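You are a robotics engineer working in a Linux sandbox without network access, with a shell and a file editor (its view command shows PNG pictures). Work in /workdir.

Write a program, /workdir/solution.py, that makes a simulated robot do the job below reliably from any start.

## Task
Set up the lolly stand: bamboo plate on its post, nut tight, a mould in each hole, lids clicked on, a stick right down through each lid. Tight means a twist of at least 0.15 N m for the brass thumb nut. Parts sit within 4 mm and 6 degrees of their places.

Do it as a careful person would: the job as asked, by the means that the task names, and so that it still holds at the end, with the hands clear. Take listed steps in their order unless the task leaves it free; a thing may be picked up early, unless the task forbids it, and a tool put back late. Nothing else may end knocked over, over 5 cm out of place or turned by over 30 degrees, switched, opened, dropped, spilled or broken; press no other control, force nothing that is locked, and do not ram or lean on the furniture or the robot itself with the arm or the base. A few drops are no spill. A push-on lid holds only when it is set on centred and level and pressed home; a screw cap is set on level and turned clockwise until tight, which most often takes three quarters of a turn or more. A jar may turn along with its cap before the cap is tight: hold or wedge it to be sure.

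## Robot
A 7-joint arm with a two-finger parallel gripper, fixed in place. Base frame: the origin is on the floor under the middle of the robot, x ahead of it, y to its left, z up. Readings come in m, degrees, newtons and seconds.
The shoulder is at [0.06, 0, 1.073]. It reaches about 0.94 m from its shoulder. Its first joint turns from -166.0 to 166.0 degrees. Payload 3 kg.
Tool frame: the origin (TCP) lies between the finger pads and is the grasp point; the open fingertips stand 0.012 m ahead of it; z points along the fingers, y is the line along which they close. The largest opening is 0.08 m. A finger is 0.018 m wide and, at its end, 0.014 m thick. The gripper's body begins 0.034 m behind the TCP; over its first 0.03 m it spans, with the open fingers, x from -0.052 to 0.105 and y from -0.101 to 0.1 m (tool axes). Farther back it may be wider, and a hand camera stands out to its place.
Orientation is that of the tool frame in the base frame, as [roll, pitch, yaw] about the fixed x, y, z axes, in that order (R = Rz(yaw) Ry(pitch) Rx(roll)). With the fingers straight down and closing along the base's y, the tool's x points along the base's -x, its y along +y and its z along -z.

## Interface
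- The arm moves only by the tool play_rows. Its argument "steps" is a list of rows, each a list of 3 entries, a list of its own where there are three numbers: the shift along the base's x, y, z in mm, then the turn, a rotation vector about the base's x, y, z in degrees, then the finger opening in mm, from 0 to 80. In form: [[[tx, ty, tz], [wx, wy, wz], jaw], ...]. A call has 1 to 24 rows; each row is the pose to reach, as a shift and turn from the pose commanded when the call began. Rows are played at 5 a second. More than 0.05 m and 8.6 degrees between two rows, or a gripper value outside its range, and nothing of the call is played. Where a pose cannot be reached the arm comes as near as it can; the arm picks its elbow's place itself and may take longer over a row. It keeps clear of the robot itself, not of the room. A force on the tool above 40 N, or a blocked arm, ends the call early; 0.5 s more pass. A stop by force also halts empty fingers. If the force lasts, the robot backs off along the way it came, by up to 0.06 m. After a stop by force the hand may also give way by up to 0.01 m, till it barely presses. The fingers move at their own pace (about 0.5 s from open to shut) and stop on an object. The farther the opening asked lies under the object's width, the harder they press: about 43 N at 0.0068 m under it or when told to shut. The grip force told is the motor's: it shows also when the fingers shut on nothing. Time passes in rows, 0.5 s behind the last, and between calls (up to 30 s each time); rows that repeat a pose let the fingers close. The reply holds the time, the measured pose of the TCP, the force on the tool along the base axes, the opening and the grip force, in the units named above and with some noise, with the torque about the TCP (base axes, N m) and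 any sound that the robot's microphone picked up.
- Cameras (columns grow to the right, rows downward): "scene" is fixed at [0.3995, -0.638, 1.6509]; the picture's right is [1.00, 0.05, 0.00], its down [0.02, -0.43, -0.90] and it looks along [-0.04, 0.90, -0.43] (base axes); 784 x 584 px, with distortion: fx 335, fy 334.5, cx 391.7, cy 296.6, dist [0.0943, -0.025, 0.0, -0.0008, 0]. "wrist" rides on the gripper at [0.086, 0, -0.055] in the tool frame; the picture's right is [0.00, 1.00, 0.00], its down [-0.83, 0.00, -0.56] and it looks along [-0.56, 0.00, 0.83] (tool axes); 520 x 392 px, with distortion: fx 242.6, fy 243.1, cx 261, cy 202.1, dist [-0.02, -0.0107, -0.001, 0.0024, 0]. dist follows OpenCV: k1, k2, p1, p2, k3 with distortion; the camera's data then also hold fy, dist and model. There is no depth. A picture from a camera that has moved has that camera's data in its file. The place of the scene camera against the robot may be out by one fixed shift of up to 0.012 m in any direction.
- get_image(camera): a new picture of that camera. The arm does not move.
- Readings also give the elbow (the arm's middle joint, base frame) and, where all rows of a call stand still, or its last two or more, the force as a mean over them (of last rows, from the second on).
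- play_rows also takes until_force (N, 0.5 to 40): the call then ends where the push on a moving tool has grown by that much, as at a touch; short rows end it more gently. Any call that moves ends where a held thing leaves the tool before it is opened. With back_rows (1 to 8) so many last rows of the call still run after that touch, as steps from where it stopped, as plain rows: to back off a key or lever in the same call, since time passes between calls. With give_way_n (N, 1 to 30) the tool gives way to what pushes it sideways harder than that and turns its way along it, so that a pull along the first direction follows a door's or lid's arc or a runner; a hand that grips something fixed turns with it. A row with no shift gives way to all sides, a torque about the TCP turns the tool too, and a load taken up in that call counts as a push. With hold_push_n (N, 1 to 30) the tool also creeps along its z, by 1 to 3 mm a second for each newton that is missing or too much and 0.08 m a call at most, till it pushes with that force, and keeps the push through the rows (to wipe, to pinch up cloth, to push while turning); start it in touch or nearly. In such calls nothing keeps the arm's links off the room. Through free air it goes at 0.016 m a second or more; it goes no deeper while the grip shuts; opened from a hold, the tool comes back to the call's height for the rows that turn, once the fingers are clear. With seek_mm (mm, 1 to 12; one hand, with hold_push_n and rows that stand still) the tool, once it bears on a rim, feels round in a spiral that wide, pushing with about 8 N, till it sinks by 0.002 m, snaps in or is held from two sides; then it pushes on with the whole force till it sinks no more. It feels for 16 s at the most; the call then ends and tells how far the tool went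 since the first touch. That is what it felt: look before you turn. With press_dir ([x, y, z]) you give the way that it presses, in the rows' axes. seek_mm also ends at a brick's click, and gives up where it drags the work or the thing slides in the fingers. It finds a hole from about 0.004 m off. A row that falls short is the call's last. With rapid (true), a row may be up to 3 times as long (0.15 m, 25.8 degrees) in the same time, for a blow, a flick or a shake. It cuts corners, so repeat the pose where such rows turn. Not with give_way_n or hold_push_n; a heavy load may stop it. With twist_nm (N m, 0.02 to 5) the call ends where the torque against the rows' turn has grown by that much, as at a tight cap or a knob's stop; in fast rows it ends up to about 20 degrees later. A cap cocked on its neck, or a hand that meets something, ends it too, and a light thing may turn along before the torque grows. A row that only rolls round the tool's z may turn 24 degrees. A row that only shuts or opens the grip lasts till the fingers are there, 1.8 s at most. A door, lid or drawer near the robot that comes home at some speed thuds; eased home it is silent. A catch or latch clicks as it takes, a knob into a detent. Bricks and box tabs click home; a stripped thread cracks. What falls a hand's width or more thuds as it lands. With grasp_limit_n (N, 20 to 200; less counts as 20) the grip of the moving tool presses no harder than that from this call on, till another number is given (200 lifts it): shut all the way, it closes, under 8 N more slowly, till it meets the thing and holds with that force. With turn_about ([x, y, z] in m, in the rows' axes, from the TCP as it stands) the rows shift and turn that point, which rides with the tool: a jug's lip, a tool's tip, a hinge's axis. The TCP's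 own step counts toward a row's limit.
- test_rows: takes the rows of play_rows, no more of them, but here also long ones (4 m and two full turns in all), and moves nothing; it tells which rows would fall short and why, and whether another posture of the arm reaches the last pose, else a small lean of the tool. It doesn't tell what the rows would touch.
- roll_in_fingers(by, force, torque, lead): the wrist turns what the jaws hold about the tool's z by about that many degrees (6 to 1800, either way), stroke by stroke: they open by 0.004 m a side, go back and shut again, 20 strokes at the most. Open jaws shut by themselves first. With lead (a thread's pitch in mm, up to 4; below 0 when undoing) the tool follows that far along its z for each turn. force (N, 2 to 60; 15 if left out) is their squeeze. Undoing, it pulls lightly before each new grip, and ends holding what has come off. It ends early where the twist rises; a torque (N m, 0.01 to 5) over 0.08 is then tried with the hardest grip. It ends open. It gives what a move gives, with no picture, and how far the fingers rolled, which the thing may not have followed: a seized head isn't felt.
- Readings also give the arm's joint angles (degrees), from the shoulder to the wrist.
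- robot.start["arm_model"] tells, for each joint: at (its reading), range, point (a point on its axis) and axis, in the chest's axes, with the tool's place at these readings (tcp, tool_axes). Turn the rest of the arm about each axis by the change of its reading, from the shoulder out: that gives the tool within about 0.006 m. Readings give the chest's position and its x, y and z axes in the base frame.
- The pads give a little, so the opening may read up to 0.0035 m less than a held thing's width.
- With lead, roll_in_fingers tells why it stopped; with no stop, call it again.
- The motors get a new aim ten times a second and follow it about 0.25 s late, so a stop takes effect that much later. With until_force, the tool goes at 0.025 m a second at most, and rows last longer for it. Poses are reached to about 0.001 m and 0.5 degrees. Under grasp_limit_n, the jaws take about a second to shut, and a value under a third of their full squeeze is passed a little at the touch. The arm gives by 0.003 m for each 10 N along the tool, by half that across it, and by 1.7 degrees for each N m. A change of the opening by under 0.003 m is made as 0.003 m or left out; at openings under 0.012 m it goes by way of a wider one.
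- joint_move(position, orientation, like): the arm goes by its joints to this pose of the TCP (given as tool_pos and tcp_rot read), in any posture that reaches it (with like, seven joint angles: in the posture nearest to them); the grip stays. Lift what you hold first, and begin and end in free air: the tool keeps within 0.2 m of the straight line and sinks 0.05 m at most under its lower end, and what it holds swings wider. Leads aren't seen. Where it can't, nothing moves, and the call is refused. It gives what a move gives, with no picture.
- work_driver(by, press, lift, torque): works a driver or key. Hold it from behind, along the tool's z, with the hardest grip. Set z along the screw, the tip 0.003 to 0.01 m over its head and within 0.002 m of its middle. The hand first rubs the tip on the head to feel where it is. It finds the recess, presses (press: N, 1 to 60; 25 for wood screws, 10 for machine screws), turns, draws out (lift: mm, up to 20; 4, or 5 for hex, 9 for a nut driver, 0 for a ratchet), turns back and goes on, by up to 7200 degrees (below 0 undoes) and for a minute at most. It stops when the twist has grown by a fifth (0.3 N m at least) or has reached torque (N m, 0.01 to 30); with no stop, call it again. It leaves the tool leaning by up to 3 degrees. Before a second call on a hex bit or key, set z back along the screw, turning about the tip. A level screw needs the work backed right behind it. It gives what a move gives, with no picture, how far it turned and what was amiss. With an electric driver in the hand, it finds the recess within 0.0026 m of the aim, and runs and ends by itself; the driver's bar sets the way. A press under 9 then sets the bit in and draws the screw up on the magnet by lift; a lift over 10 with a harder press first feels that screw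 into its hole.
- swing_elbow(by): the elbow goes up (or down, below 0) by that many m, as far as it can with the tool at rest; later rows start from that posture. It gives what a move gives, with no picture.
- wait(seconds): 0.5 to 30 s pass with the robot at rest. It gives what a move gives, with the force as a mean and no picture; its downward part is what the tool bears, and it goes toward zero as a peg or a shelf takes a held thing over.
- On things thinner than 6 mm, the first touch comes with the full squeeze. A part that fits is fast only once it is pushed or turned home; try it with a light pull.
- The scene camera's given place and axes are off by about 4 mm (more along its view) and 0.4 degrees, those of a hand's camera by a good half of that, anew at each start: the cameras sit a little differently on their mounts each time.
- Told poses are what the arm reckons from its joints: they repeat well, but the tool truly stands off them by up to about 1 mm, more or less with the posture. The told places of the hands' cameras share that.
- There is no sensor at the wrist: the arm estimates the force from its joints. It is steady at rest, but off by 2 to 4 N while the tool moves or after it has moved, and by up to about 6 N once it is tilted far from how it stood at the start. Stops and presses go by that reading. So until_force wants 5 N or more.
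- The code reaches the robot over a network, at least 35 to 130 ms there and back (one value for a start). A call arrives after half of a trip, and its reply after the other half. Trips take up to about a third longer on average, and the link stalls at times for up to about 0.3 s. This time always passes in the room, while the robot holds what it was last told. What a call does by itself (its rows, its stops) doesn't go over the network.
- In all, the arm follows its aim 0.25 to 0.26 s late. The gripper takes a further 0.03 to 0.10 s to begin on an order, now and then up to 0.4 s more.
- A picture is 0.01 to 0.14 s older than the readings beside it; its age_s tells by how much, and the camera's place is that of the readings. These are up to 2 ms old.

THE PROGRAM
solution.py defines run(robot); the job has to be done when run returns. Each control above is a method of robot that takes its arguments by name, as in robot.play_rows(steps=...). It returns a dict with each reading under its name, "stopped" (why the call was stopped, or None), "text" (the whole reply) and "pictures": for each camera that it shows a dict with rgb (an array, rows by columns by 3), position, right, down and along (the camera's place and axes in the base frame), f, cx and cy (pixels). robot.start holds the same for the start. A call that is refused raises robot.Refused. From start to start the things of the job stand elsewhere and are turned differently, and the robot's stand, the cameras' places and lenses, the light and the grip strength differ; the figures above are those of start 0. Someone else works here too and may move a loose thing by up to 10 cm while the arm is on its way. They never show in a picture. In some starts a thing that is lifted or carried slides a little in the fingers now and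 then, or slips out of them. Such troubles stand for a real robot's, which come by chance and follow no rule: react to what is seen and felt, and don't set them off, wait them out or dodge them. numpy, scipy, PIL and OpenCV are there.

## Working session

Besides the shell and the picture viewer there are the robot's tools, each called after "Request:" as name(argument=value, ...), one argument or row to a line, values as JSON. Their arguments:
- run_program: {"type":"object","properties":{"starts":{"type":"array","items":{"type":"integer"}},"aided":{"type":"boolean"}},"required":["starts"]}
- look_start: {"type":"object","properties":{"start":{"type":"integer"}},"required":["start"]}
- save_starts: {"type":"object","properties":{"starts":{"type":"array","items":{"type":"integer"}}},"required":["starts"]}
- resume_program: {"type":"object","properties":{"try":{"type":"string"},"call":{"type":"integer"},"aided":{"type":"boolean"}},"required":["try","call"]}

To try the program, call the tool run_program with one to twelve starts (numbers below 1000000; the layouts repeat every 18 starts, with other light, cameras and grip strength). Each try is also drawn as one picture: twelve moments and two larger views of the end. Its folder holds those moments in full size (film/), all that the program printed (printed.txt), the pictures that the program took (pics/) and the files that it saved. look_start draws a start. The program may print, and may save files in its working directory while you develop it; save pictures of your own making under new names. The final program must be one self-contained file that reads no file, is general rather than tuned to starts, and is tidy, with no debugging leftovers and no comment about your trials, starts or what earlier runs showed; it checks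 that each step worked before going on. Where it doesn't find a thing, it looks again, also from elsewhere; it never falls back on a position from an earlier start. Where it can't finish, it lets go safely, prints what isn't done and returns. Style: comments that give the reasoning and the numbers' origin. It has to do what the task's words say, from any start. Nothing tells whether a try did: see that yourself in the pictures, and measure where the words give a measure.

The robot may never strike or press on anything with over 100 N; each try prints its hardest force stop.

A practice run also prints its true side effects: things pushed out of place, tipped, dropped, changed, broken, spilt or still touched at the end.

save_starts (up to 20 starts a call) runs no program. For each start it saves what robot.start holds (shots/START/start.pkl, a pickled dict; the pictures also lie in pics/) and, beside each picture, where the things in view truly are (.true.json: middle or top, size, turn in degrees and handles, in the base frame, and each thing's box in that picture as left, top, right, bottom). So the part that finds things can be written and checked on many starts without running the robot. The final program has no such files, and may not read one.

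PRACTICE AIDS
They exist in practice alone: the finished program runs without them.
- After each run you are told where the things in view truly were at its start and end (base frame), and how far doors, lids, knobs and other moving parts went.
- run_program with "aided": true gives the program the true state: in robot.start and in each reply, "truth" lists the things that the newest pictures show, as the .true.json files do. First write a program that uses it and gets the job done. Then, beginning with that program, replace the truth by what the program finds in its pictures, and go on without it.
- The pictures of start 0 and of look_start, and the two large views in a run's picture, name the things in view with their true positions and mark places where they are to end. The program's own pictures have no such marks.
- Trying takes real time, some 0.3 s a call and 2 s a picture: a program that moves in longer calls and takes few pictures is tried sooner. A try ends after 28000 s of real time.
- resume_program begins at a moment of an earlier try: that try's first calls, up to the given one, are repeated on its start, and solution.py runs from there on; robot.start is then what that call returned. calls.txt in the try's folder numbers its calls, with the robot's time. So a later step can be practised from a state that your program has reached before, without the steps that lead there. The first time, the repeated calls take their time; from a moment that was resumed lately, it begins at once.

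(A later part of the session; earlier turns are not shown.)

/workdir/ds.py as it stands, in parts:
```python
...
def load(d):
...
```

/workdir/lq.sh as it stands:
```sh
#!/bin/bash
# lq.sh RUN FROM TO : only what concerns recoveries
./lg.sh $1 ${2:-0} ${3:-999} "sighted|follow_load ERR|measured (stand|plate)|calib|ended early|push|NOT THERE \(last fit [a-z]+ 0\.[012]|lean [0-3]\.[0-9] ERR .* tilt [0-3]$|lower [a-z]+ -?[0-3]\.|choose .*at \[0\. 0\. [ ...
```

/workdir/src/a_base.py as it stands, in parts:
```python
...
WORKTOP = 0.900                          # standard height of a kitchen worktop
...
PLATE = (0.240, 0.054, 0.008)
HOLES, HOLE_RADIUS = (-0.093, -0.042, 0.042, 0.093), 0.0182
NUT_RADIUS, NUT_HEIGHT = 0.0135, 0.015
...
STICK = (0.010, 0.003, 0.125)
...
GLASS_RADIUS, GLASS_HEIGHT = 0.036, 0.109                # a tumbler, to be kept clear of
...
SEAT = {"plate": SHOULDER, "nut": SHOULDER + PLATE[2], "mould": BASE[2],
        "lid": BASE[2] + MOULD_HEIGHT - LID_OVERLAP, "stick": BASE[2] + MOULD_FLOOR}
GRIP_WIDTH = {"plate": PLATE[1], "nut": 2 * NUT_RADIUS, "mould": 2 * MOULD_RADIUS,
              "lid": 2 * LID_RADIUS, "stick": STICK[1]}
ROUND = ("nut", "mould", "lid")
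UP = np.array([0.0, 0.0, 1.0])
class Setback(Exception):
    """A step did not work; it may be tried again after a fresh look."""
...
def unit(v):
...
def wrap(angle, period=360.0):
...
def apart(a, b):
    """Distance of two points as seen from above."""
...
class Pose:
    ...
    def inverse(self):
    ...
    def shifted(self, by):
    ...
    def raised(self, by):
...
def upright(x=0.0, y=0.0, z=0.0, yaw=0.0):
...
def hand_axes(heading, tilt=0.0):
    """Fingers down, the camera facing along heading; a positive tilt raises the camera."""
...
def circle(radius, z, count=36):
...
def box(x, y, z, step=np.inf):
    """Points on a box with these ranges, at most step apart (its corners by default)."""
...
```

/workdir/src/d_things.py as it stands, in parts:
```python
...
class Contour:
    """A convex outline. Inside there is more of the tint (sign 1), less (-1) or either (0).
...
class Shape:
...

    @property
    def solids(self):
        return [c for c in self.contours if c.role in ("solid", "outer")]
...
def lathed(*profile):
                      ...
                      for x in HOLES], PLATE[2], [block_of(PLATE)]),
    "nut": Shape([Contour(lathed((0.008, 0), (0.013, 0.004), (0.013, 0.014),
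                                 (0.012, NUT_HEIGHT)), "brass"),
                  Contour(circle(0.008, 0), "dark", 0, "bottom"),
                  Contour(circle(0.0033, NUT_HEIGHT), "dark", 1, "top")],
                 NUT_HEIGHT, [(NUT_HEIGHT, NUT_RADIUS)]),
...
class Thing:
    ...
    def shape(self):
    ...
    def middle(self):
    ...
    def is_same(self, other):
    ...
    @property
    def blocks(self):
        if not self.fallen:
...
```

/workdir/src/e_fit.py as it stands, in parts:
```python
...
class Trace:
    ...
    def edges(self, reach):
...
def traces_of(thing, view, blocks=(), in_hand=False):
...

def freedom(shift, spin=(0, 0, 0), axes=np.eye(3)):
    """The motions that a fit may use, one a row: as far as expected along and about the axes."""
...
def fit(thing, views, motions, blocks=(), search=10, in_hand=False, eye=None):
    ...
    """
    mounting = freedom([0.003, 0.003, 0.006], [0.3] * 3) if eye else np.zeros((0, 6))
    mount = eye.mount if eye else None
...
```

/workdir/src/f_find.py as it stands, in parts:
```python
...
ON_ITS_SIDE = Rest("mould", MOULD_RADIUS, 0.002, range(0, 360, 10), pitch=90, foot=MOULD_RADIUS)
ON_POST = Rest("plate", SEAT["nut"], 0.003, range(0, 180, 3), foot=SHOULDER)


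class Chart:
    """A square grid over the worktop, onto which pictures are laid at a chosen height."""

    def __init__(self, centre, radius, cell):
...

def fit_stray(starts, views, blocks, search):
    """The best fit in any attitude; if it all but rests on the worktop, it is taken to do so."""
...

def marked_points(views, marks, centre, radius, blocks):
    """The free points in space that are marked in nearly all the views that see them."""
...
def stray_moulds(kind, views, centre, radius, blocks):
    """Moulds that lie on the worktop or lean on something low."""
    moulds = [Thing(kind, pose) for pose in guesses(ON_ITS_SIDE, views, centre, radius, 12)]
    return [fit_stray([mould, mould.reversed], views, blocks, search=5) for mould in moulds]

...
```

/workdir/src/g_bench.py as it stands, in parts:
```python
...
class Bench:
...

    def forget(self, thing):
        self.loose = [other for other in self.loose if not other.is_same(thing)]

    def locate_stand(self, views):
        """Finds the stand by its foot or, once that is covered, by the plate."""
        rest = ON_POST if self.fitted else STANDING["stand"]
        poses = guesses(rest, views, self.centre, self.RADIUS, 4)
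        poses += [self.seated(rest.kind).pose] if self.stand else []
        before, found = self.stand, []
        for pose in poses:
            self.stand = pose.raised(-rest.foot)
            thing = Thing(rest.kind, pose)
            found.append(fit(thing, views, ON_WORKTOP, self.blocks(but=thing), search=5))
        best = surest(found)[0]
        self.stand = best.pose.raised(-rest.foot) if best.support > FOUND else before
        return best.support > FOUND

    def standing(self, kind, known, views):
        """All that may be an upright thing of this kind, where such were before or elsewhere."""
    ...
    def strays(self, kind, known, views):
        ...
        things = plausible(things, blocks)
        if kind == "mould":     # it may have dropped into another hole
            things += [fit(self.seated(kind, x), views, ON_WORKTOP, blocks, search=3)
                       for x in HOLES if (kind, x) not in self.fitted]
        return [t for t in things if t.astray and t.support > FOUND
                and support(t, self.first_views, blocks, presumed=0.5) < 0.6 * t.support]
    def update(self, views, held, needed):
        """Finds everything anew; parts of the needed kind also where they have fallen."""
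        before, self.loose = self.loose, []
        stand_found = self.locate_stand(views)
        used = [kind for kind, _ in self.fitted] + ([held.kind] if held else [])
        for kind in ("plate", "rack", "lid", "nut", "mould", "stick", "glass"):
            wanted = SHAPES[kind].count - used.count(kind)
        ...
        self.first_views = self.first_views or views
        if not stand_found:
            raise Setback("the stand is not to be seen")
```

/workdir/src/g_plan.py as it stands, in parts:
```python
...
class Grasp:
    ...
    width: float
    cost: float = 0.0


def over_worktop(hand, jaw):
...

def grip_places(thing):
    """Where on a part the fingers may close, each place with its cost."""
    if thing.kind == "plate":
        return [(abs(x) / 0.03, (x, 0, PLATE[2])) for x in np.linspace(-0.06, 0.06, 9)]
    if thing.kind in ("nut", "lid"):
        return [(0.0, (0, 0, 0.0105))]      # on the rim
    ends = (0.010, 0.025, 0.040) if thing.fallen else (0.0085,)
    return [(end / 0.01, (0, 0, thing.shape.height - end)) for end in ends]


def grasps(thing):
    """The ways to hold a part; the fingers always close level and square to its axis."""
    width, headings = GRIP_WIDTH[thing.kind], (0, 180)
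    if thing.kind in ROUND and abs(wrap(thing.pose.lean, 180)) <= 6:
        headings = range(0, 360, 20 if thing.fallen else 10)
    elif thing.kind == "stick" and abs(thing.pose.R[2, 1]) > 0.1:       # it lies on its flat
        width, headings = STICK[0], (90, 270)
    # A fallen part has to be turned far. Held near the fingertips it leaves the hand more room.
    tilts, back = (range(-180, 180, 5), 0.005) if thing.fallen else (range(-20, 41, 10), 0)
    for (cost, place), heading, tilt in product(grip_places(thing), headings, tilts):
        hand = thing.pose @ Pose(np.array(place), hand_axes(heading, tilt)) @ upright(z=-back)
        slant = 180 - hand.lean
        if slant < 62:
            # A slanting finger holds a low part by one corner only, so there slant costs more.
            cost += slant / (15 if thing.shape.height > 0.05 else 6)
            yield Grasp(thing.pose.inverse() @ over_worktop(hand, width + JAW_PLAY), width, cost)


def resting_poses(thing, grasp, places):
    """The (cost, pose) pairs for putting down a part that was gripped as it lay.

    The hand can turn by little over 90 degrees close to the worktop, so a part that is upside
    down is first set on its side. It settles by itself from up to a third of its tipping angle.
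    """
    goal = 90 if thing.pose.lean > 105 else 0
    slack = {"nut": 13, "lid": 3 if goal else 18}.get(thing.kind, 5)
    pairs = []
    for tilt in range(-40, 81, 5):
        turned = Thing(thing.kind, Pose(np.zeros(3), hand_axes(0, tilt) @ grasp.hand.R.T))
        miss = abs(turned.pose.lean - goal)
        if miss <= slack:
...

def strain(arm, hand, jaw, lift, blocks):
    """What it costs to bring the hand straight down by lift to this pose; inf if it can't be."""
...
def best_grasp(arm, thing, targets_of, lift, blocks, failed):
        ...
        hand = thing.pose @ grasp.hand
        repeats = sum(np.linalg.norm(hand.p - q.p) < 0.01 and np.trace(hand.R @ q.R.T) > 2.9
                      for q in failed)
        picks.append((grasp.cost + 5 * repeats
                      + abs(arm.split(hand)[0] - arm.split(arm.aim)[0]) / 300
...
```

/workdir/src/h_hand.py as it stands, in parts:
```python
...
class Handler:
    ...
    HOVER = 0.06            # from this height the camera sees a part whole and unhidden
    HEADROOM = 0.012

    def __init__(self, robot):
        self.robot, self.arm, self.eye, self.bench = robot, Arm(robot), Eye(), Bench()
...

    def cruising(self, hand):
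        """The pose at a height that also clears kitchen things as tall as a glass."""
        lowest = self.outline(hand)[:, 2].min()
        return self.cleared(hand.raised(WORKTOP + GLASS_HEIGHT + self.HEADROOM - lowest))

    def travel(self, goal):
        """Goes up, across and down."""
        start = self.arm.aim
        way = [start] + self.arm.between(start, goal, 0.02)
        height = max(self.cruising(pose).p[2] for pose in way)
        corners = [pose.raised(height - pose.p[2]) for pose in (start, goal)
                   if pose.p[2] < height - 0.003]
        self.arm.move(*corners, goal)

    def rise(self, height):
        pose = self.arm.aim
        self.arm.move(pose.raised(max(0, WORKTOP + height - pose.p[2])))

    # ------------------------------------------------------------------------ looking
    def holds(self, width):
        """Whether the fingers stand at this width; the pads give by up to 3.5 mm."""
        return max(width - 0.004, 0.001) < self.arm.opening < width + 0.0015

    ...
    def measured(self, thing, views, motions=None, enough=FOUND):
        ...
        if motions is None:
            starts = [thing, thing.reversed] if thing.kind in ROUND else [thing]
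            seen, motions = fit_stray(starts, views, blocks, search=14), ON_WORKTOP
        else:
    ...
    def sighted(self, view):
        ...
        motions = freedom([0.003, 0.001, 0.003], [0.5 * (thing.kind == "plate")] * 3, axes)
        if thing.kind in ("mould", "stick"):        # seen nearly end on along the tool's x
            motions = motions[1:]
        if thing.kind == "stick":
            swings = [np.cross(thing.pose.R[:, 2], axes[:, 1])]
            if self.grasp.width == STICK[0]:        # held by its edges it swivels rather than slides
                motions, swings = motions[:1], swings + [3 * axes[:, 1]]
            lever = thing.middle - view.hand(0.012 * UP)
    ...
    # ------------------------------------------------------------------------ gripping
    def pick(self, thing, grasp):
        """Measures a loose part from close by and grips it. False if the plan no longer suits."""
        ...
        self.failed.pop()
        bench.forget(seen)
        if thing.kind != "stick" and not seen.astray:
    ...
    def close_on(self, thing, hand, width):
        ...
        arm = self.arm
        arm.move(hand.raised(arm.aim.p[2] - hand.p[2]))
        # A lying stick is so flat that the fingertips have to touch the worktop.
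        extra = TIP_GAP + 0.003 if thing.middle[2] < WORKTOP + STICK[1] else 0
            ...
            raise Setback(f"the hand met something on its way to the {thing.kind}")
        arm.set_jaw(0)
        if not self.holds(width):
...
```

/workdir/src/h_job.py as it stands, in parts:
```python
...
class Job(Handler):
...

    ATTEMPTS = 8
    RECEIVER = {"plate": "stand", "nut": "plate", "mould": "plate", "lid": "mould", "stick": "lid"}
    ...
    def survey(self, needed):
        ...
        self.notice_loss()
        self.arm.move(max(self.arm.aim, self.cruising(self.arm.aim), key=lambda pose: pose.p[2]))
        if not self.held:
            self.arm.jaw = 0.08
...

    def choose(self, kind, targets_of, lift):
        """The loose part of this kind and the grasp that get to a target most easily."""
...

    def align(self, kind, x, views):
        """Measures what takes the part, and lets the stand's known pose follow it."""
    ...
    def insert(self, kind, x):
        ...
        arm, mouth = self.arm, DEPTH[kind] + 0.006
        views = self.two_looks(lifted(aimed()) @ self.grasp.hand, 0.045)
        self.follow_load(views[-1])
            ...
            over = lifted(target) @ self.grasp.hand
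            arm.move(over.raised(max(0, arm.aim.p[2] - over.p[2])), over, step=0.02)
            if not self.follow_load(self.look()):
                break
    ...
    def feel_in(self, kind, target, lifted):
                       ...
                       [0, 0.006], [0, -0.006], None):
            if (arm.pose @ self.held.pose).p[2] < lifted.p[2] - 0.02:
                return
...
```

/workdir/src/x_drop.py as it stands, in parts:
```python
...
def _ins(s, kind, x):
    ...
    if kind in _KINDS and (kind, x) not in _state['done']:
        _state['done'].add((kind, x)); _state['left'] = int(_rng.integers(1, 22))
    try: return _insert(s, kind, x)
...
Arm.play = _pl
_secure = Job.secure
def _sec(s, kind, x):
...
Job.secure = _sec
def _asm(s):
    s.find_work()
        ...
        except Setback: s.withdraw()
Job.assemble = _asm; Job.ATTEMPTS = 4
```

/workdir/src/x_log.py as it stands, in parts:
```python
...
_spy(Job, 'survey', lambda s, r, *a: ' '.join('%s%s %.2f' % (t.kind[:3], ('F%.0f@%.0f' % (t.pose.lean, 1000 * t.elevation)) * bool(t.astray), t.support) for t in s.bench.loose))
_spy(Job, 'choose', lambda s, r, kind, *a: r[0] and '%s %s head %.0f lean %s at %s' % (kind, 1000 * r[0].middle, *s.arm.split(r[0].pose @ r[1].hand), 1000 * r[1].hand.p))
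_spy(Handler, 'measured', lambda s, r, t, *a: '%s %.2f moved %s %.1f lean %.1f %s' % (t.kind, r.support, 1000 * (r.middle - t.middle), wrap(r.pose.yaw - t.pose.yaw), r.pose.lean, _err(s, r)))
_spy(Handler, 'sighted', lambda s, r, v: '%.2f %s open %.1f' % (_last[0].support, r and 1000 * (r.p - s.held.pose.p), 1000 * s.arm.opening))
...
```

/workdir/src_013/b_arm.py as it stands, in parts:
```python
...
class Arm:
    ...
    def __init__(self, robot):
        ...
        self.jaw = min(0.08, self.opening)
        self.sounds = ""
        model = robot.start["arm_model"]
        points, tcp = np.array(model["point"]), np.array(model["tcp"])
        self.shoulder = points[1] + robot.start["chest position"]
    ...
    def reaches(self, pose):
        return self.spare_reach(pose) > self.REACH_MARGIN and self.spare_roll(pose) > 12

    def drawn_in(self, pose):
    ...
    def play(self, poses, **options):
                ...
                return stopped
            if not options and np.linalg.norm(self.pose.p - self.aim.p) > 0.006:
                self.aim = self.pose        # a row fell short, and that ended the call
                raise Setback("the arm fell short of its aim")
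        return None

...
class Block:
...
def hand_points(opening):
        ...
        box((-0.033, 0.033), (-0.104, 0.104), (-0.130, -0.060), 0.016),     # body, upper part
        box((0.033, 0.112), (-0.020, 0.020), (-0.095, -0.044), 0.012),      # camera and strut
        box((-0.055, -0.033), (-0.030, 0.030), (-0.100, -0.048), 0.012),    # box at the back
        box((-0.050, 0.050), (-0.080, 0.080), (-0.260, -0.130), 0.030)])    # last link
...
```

View /workdir/v/m.png

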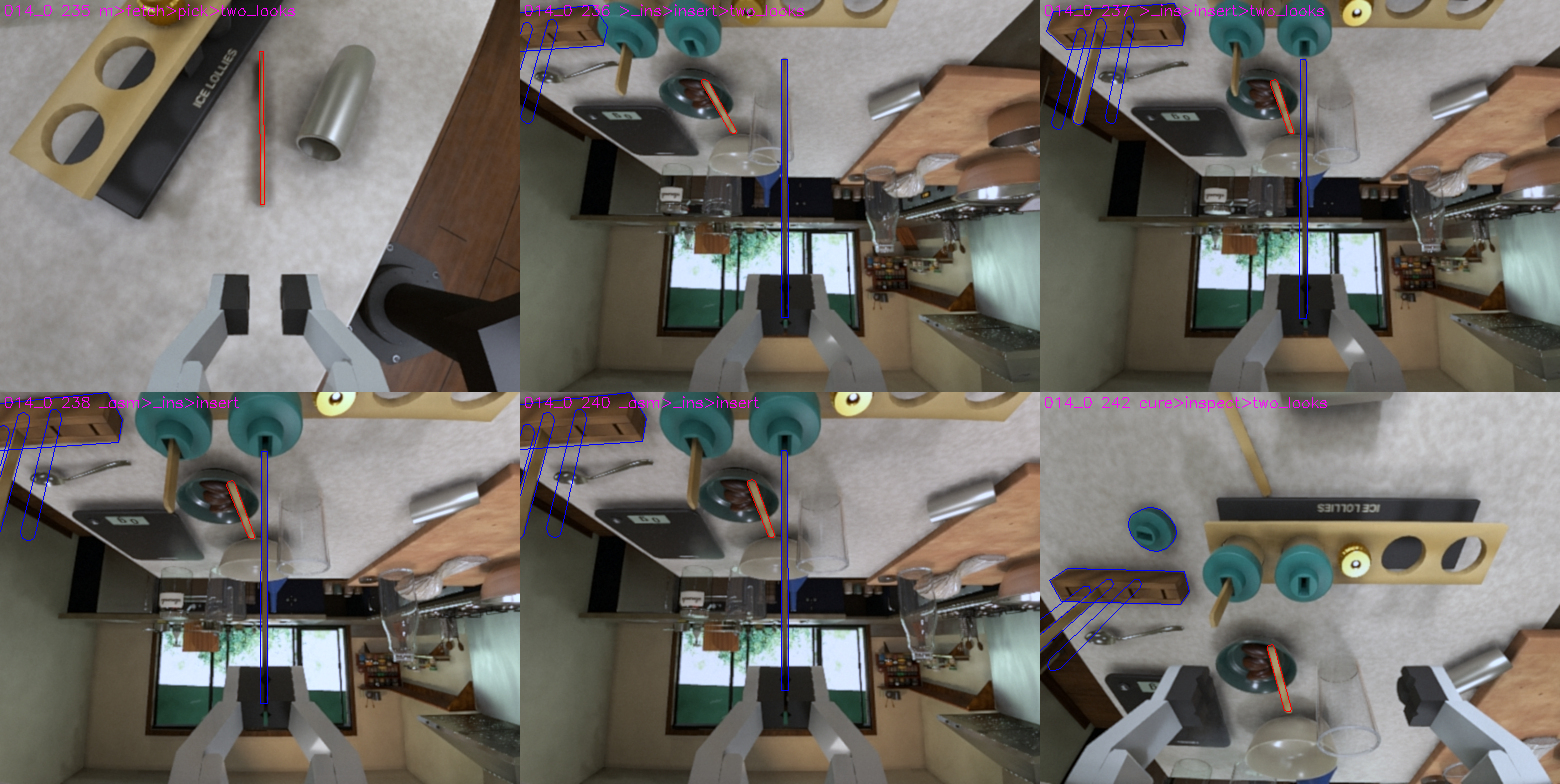

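```bash
cd /workdir && python - <<'E'
import pickle; print(pickle.load(open('shots/0/start.pkl','rb'))['arm_model']['range'])
def sub(f,a,b):
    s=open(f).read(); assert s.count(a)==1,(f,a,s.count(a)); open(f,'w').write(s.replace(a,b))
def cut(f,a,b,new):
    s=open(f).read(); i=s.index(a); j=s.index(b,i) if b else len(s); open(f,'w').write(s[:i]+new+s[j:])
f='src/b_arm.py'
sub(f,'''        box((0.033, 0.112), (-0.020, 0.020), (-0.095, -0.044), 0.012),      # camera and strut
''','''        box((0.033, 0.096), (-0.020, 0.020), (-0.095, -0.049), 0.012),      # camera and strut
        box((0.096, 0.112), (-0.020, 0.020), (-0.095, -0.065), 0.012),      # camera's back
''')
sub(f,'''            if not options and np.linalg.norm''','''            if "hold_push_n" not in options and np.linalg.norm''')
sub(f,'''                self.aim = self.pose        # a row fell short, and that ended the call
''','''                self.aim = self.pose        # a row fell short, and that ended the call
                self.barred += [pose for pose in poses[-1:] if pose.lean < 155]
''')
sub(f,'''        self.sounds = ""
''','''        self.sounds = ""
        self.barred = []        # slanting poses that the wrist has failed to reach
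''')
sub(f,'''        return self.spare_reach(pose) > self.REACH_MARGIN and self.spare_roll(pose) > 12
''','''        return (self.spare_reach(pose) > self.REACH_MARGIN and self.spare_roll(pose) > 12
                and not any(pose.is_near(other, 0.12, 25) for other in self.barred))
''')
sub('src/a_base.py','''    @property
    def yaw(self):''','''    def is_near(self, other, distance, angle):
        return (np.linalg.norm(self.p - other.p) < distance
                and np.trace(self.R @ other.R.T) > 1 + 2 * np.cos(np.radians(angle)))

    @property
    def yaw(self):''')
cut('src/d_things.py','    "nut": Shape(','                  Contour(circle(0.0033, NUT_HEIGHT)','''    "nut": Shape([Contour(lathed((0.0131, 0.005), (0.0131, 0.0135), (0.0115, NUT_HEIGHT)), "brass"),
                  Contour(lathed((0.0105, 0), (0.0105, 0.005)), "brass"),
                  Contour(circle(0.0033, 0), "dark", 1, "bottom"),
''')
f='src/e_fit.py'
sub(f,'''def freedom(''','''def snugness(thing, views, blocks):
    """Like support, but an edge counts half if it is 0.7 pixels off: it tells like shapes apart."""
    scores = [0.0] * 10
    for trace in (trace for view in views for trace in traces_of(thing, view, blocks)):
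        pixels, weights = trace.edges(2.5)
        scores += list(weights / (1 + (np.linalg.norm(pixels - trace.pixels, axis=1) / 0.7) ** 2))
    return np.mean(scores)


def freedom(''')
sub(f,'''    mounting = freedom(''','''    if thing.kind in ROUND and (thing.kind != "lid" or thing.fallen):     # its spin does not show
        spin = np.r_[0, 0, 0, thing.pose.R[:, 2]]
        motions = motions - np.outer(motions @ spin, spin)
    mounting = freedom(''')
f='src/f_find.py'
cut(f,'ON_POST =','\n\nclass Chart','')
cut(f,'def fit_stray','def marked_points','''def settled(thing, views, blocks):
    """The thing fitted in any attitude; if it all but rests on the worktop, it is taken to do so."""
    thing = fit(thing, views, ANYHOW, blocks, search=2)
    resting = grounded(squared(thing, 45))
    ends = np.outer([0, thing.shape.height], UP)
    if np.abs(thing.pose(ends) - resting.pose(ends))[:, 2].max() < 0.005:
        resting = fit(resting, views, ON_WORKTOP, blocks, search=2)
        if resting.support > thing.support - 0.1:
            return resting
    return squared(thing, 0)


def fit_stray(starts, views, blocks, search):
    """The best fit that follows from any of these starts, whichever way round."""
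    def merit(thing):       # nothing sinks into the worktop
        return snugness(thing, views, blocks) + 30 * min(0, thing.elevation + 0.001)

    things = [max((fit(start, views, ANYHOW, blocks, search) for start in starts), key=merit)]
    if things[0].kind in ROUND:
        things.append(fit(things[0].reversed, views, ANYHOW, blocks, search))
    return max((settled(thing, views, blocks) for thing in things), key=merit)


''')
sub(f,'''    moulds = [Thing(kind, pose) for pose in guesses(ON_ITS_SIDE, views, centre, radius, 12)]
    return [fit_stray([mould, mould.reversed], views, blocks, search=5) for mould in moulds]''','''    return [fit_stray([Thing(kind, pose)], views, blocks, search=5)
            for pose in guesses(ON_ITS_SIDE, views, centre, radius, 20)]''')
f='src/g_bench.py'
cut(f,'    def locate_stand','    def standing','''    def locate_stand(self, views):
        """Finds the stand by its dark foot, and keeps to the same end for its x axis."""
        known = [self.stand] if self.stand else []
        things = [fit(Thing("stand", pose), views, ON_WORKTOP, self.blocks_on(pose), search=5)
                  for pose in known + guesses(STANDING["stand"], views, self.centre, self.RADIUS, 4)]
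        best = surest(things)[0]
        if best.support < FOUND:
            raise Setback("the stand is not to be seen")
        swing = best.pose.yaw - self.stand.yaw if self.stand else 0
        self.stand = best.pose @ upright(yaw=wrap(swing, 180) - swing)

''')
cut(f,'    def blocks(','    def forget','''    def blocks_on(self, stand):
        """The room that the fitted parts would take with the stand in this pose."""
        return [block for kind, x in self.fitted
                for block in Thing(kind, stand @ upright(x, 0, SEAT[kind])).blocks]

    def blocks(self, but=None):
        built = [self.seated(*key) for key in [("stand", 0.0), *self.fitted] if self.stand]
        return [b for thing in built + self.loose if not thing.is_same(but) for b in thing.blocks]

''')
sub(f,'''        before, self.loose = self.loose, []
        stand_found = self.locate_stand(views)
''','''        self.locate_stand(views)
        before, self.loose = self.loose, []
''')
sub(f,'''        if not stand_found:
            raise Setback("the stand is not to be seen")
''','')
cut(f,'        if kind == "mould":     # it may','        return [t for t in things if t.astray','''        if kind == "stick":     # the strips beside the plate's holes look just like sticks
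            things = [t for t in things if clearance(
                t.pose(np.outer([0.03, 0.095], UP)).mean(0)[None], self.seated("plate").blocks) > 0.008]
        for x in HOLES if kind == "mould" else ():      # it may have dropped into a hole, askew
            if (kind, x) not in self.fitted:
                mould = self.seated(kind, x)
                leaning = [Thing(kind, moved(mould.pose, np.r_[0, 0, 0.002, lean], mould.middle))
                           for lean in circle(8, 0, 6)]
                things.append(fit_stray(leaning, views, blocks, search=3))
''')
sub(f,'''            things = [t for t in things if clearance(
                t.pose(np.outer([0.03, 0.095], UP)).mean(0)[None], self.seated("plate").blocks) > 0.008]''','''            plate = self.seated("plate").blocks
            things = [t for t in things if clearance(t.middle[None], plate) > 0.008]''')

f='src/g_plan.py'
sub(f,'''    cost: float = 0.0
''','''    cost: float = 0.0
    drag: np.ndarray = None     # if set, the part is only pressed on and drawn this far
''')
cut(f,'def grip_places','def strain','''def grip_places(thing):
    """Where on a part the fingers may close, each place with its cost."""
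    if thing.kind == "plate":
        return [(abs(x) / 0.03, (x, 0, PLATE[2])) for x in np.linspace(-0.06, 0.06, 9)]
    if thing.kind in ("nut", "lid"):
        return [(0.0, (0, 0, 0.006 if thing.kind == "lid" else 0.010))]     # the rim's middle
    ends = (0.010, 0.025, 0.040, 0.055) if thing.fallen else (0.0085,)
    return [(end / 0.01, (0, 0, thing.shape.height - end)) for end in ends]


def grasps(thing):
    """The ways to hold a part; the fingers always close square to its axis."""
    width, headings, tilts, back = GRIP_WIDTH[thing.kind], (0, 180), range(-30, 51, 10), 0.0
    if thing.kind in ("nut", "lid"):        # the fingertips must not reach past its foot
        back = 0.0078 if thing.kind == "lid" or thing.fallen else 0.0038
    elif thing.fallen:      # held near the fingertips, it leaves the hand more room to turn
        back = 0.005
    if thing.fallen:
        tilts = range(-180, 180, 10 if thing.kind == "mould" else 5)
    if thing.kind in ROUND and abs(wrap(thing.pose.lean, 180)) < 20:
        headings = range(0, 360, 20 if thing.fallen else 10)
    elif thing.kind in ROUND:       # banking lifts one end of the hand over what is near
        headings = [side + bank for side in headings for bank in range(-20, 21, 10)]
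    elif thing.kind == "stick" and abs(thing.pose.R[2, 1]) > 0.1:       # it lies on its flat
        width, headings = STICK[0], (90, 270)
    for (cost, place), heading, tilt in product(grip_places(thing), headings, tilts):
        hand = thing.pose @ Pose(np.array(place), hand_axes(heading, tilt)) @ upright(z=-back)
        slant = 180 - hand.lean
        if slant < 62:
            # A slanting finger holds a low part by one corner only, so there slant costs more.
            cost += slant / (15 if thing.shape.height > 0.05 else 6) + 10 * abs(hand.R[2, 1])
            yield Grasp(thing.pose.inverse() @ over_worktop(hand, width + JAW_PLAY), width, cost)


def resting_poses(thing, grasp, places):
    """The (cost, pose) pairs for putting down a part that was gripped as it lay.

    Close to the worktop the hand can turn by little over 90 degrees, so a part that is upside
    down is first set on its side. It settles by itself from well under its tipping angle.
    """
    goal, pairs = 90 if thing.pose.lean > 105 else 0, []
    for tilt in range(-45, 76, 5):
        turned = Thing(thing.kind, Pose(np.zeros(3), hand_axes(0, tilt) @ grasp.hand.R.T))
        miss = wrap(turned.pose.lean, 90)
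        lean = round(turned.pose.lean - miss)
        pose = grounded(turned).pose.shifted(-turned.middle * [1, 1, 0])
        lowest = (pose @ grasp.hand)(hand_points(grasp.width))[:, 2].min()
        if (abs(miss) <= {"nut": 16, "lid": 3 if lean else 21}.get(thing.kind, 5)
                and lean < thing.pose.lean + 45 and lowest > WORKTOP):
            pairs += [(cost + abs(miss) / 2 + 40 * (lean > goal),
                       upright(*place[:2], 0, heading) @ pose)
                      for cost, place in places for heading in range(0, 360, 20)]
    return pairs


''')
sub(f,'''        repeats = sum(np.linalg.norm(hand.p - q.p) < 0.01 and np.trace(hand.R @ q.R.T) > 2.9
                      for q in failed)
''','''        repeats = sum(hand.is_near(other, 0.02, 20) for other in failed)
''')
open(f,'a').write('''

def best_drag(arm, thing, blocks, failed):
    """The cost and way to draw a part out of a tight spot under the shut fingertips."""
    def crowding(point):        # high things count from farther off, for the hand is wide
        foot = np.r_[point[:2], WORKTOP][None]
        return sum((b.top - WORKTOP) * np.exp(-b.distance(foot)[0] / 0.05) for b in blocks)

    body, long = thing.pose(thing.shape.points), thing.shape.height > 0.05
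    spot = thing.pose(UP * (thing.shape.height - 0.02)) if long else thing.middle
    spot[2], room = body[:, 2].max(), min(clearance(body, blocks), 0.004) - 0.003
    shifts = circle(0.06, 0, 12)
    if thing.kind == "mould":       # sideways it would roll from under the fingers
        shifts = np.outer([-0.06, 0.06], unit(thing.pose.R[:, 2] * [1, 1, 0]))
    shifts = [shift for shift in shifts if crowding(spot + shift) < crowding(spot)
              and all(clearance(body + part * shift, blocks) > room for part in (0.3, 0.6, 1))]
    best = np.inf, None
    for shift, heading, tilt in product(shifts, range(0, 360, 30), (0, -25, 30)):
        hand = Pose(spot, hand_axes(heading, tilt)) @ upright(0.009 * np.sign(tilt), 0, -0.012)
        cost = (30 * crowding(spot + shift) / crowding(spot) + abs(tilt) / 10
                + 5 * sum(hand.is_near(other, 0.02, 20) for other in failed))
        if cost < best[0]:
            cost += sum(strain(arm, hand.shifted(by), 0.0, 0.05, blocks) for by in (0, shift)) / 2
            grasp = Grasp(thing.pose.inverse() @ hand, 0.0, drag=shift)
            best = min(best, (cost, grasp), key=lambda pair: pair[0])
    return best
''')

f='src/h_hand.py'
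sub(f,'''    HEADROOM = 0.012
''','''    HEADROOM = 0.012
    CARRY = 0.035           # clears boards and saucers; from here a part that slips falls gently
''')
cut(f,'    def cruising','    def rise','''    def cruising(self, hand):
        """The pose at its travelling height. The empty hand goes far, so it keeps glass-high."""
        floor = WORKTOP + (self.CARRY if self.held else GLASS_HEIGHT + self.HEADROOM)
        return self.cleared(hand.raised(floor - self.outline(hand)[:, 2].min()))

    def travel(self, goal):
        """Goes up, across and down, stepping up ahead of what is in the way."""
        start = self.arm.aim
        way = [start] + self.arm.between(start, goal, 0.02)
        needs = [max(self.cruising(pose).p[2], min(start.p[2], goal.p[2])) for pose in way]
        needs = np.maximum(needs[:-1], needs[1:]) if self.held else [max(needs)] * len(way[1:])
        levels = np.minimum(np.maximum.accumulate(needs), np.maximum.accumulate(needs[::-1])[::-1])
        corners = [pose.raised(level - pose.p[2])
                   for pose, *steps in zip(way, [start.p[2], *levels], [*levels, goal.p[2]])
                   if np.ptp(steps) > 0.001 for level in steps]
        corners = [pose for pose in corners if not any(
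            apart(pose.p, end.p) == 0 and pose.is_near(end, 1, 1) and pose.p[2] < end.p[2] + 0.001
            and (not self.held or end is start or pose.p[2] > end.p[2] - 0.001)
            for end in (start, goal))]
        self.arm.move(*corners, goal, step=0.03 if self.held else self.arm.ROW_SHIFT)

''')
sub(f,'''            motions = motions[1:]
''','''            motions = np.vstack([motions[1], np.r_[0.003 * thing.pose.R[:, 2], 0, 0, 0]])
''')
sub(f,'''# seen nearly end on along the tool's x''','''# its distance from the camera is ill seen''')
sub(f,'''            if self.grasp.width == STICK[0]:        # held by its edges it swivels rather than slides
''','''            if self.origin.lean > 30:       # held by the pads' corners, it will rather swivel
''')
sub(f,'''            starts = [thing, thing.reversed] if thing.kind in ROUND else [thing]
            seen, motions = fit_stray(starts, views, blocks, search=14), ON_WORKTOP''','''            seen, motions = fit_stray([thing], views, blocks, search=14), ON_WORKTOP''')
cut(f,'    def pick(','        bench.forget(seen)','''    def approach(self, thing, grasp):
        """Hovers over a loose part and measures it. Returns it, or None if the plan is void."""
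        planned = thing.pose @ grasp.hand
        self.failed.append(planned)     # until it has worked
        usual = IN_RACK if thing.kind == "stick" else ON_WORKTOP
        unsure = thing.astray or thing.kind == "nut"    # from afar its two faces look alike
        seen = self.measured(thing, self.two_looks(planned, self.HOVER), None if unsure else usual)
        self.bench.forget(thing)
        self.bench.loose.append(seen)
        hand = seen.pose @ grasp.hand
        if np.abs(self.outline(hand) - self.outline(planned)).max() > 0.012:
            self.failed.pop()
            return None
        self.arm.move(hand.raised(self.arm.aim.p[2] - hand.p[2]))
        return seen

    def drag(self, thing, grasp):
        """Presses lightly on a part with the shut fingertips and draws it along the worktop."""
        arm = self.arm
        arm.jaw = 0.0
        seen = self.approach(thing, grasp)
        if seen and arm.feel((seen.pose @ grasp.hand).raised(-0.010)):
            arm.play(arm.between(arm.aim, arm.aim.shifted(grasp.drag), 0.004),
                     hold_push_n=6, press_dir=[0, 0, -1])
            arm.aim = arm.pose
            raise Setback(f"the {thing.kind} had to be drawn clear first")

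    def pick(self, thing, grasp):
        """Grips a loose part. False if it lies otherwise than was planned for."""
        arm, bench = self.arm, self.bench
        arm.jaw = grasp.width + JAW_PLAY
        seen = self.approach(thing, grasp)
        if seen is None:
            return False
        self.close_on(seen, over_worktop(seen.pose @ grasp.hand, arm.jaw), grasp.width)
        self.failed.pop()
''')
cut(f,'        arm.move(hand.raised(arm.aim.p[2] - hand.p[2]))\n        # A lying','        arm.set_jaw(0)','''        # A lying stick is so flat that the fingertips have to touch what it lies on.
        flat = thing.kind == "stick" and thing.fallen
        touched = arm.feel(hand.raised(-0.006 * flat), force=8, step=0.005)
        if touched and arm.pose.p[2] > max(hand.p[2] + 0.003, flat * (thing.middle[2] + 0.016)):
            raise Setback(f"the hand met something on its way to the {thing.kind}")
        if flat:
            arm.move(hand.raised(arm.pose.p[2] + 0.0002 - hand.p[2]))       # eases the pressure
''')

f='src/h_job.py'
cut(f,'    def choose(','    def align(','''    def plan(self, thing, x):
        """The cost, the grasp, and whether the part can go to the seat without a stop.

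        Otherwise it is first put down in a better way or, failing that, drawn into the open.
        """
        arm, kind, blocks = self.arm, thing.kind, self.bench.blocks(but=thing)
        if not (thing.fallen and kind in ROUND):
            seats = self.targets(kind, x)
            cost, grasp = best_grasp(arm, thing, lambda *_: seats, DEPTH[kind] + 0.008, blocks,
                                     self.failed)
            if grasp:
                return cost, grasp, True
        cost, grasp = best_grasp(arm, thing, self.free_poses, 0.03, blocks, self.failed)
        if grasp is None and (thing.fallen or kind in ("nut", "lid")):
            cost, grasp = best_drag(arm, thing, blocks, self.failed)
        return cost + 30, grasp, False

    def choose(self, kind, x):
        """The loose part of this kind to go for next, with its plan."""
        things = self.bench.all_loose(kind)
        things += [thing.reversed for thing in things if kind == "stick" and thing.fallen]
        plans = []
        for thing in things:
            cost, grasp, direct = self.plan(thing, x)
            # Fallen parts come first, since they may be in the way, then the nearest, so that
            # none is carried over another. Doubtful finds and earlier failures come last.
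            failures = sum(apart(hand.p, thing.middle) < 0.02 + thing.fallen * thing.shape.height / 2
                           for hand in self.failed)
            cost += (-80 * thing.astray + 30 * apart(thing.middle, self.bench.stand.p)
                     + 400 * max(0, 0.5 + 0.2 * thing.astray - thing.support) + 40 * failures)
            plans += [(cost, thing, grasp, direct)] if grasp else []
        if not plans:
            raise Setback(f"no loose {kind} can be seen and gripped")
        return min(plans, key=lambda plan: plan[0])[1:]

    def fetch(self, kind, x):
        """Ends with a part in the hand that can be brought to this seat."""
        for _ in range(8):
            thing, grasp, direct = self.choose(kind, x)
            if grasp.drag is not None:
                self.drag(thing, grasp)
            elif self.pick(thing, grasp):
                if direct:
                    return
                self.put_down()
        raise Setback(f"the {kind} does not come to lie handily")

''')
sub(f,'''            arm.move(over.raised(max(0, arm.aim.p[2] - over.p[2])), over, step=0.02)
''','''            arm.move(over.raised(max(0.001, arm.aim.p[2] - over.p[2])))
            if arm.feel(over, force=8, step=0.005) and arm.pose.p[2] > over.p[2] + 0.005:
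                raise Setback("something is in the way over the seat")
''')
sub(f,'@ self.grasp.hand, 0.045)','@ self.grasp.hand, 0.035)')
sub(f,'lifted.p[2] - 0.02:','lifted.p[2] - 0.027:      # well past the boss')
sub(f,'''        self.arm.move(max(self.arm.aim, self.cruising(self.arm.aim), key=lambda pose: pose.p[2]))
''','''        self.rise(0.27)
''')
sub(f,'ATTEMPTS = 8','ATTEMPTS = 10')

f='src/x_log.py'
cut(f,"_spy(Job, 'choose'","_spy(Handler, 'measured'","""_spy(Job, 'choose', lambda s, r, kind, *a: '%s%s %s head %.0f lean %s at %s %s' % (kind, ' F%.0f' % r[0].pose.lean * bool(r[0].astray), np.int32(1000 * r[0].middle), s.arm.split(r[0].pose @ r[1].hand)[0], np.int32(s.arm.split(r[0].pose @ r[1].hand)[1].round()), np.int32(1000 * r[1].hand.p[2]), 'direct' if r[2] else 'MOVE' if r[1].drag is None else 'DRAG %s' % np.int32(1000 * r[1].drag)))
""")
cut('src/x_drop.py','_secure = Job.secure','def _asm','')
sub('src/x_drop.py','integers(1, 22)','integers(1, 28)')
sub('src/x_drop.py','ATTEMPTS = 4','ATTEMPTS = 5')
sub('lq.sh','choose .*at \\[0\\. 0\\. [0-9.]+\\]','choose [a-z]+ \\[.*direct')
E
python build.py log drop; sed -n '/def travel/,/def rise/p' src/h_hand.py | head -30 >/dev/null
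```

```text
[[-164.0, 164.0], [-99.0, 99.0], [-164.0, 164.0], [6.0, 174.0], [-164.0, 164.0], [-33.0, 179.0], [-209.0, 119.0]]
```

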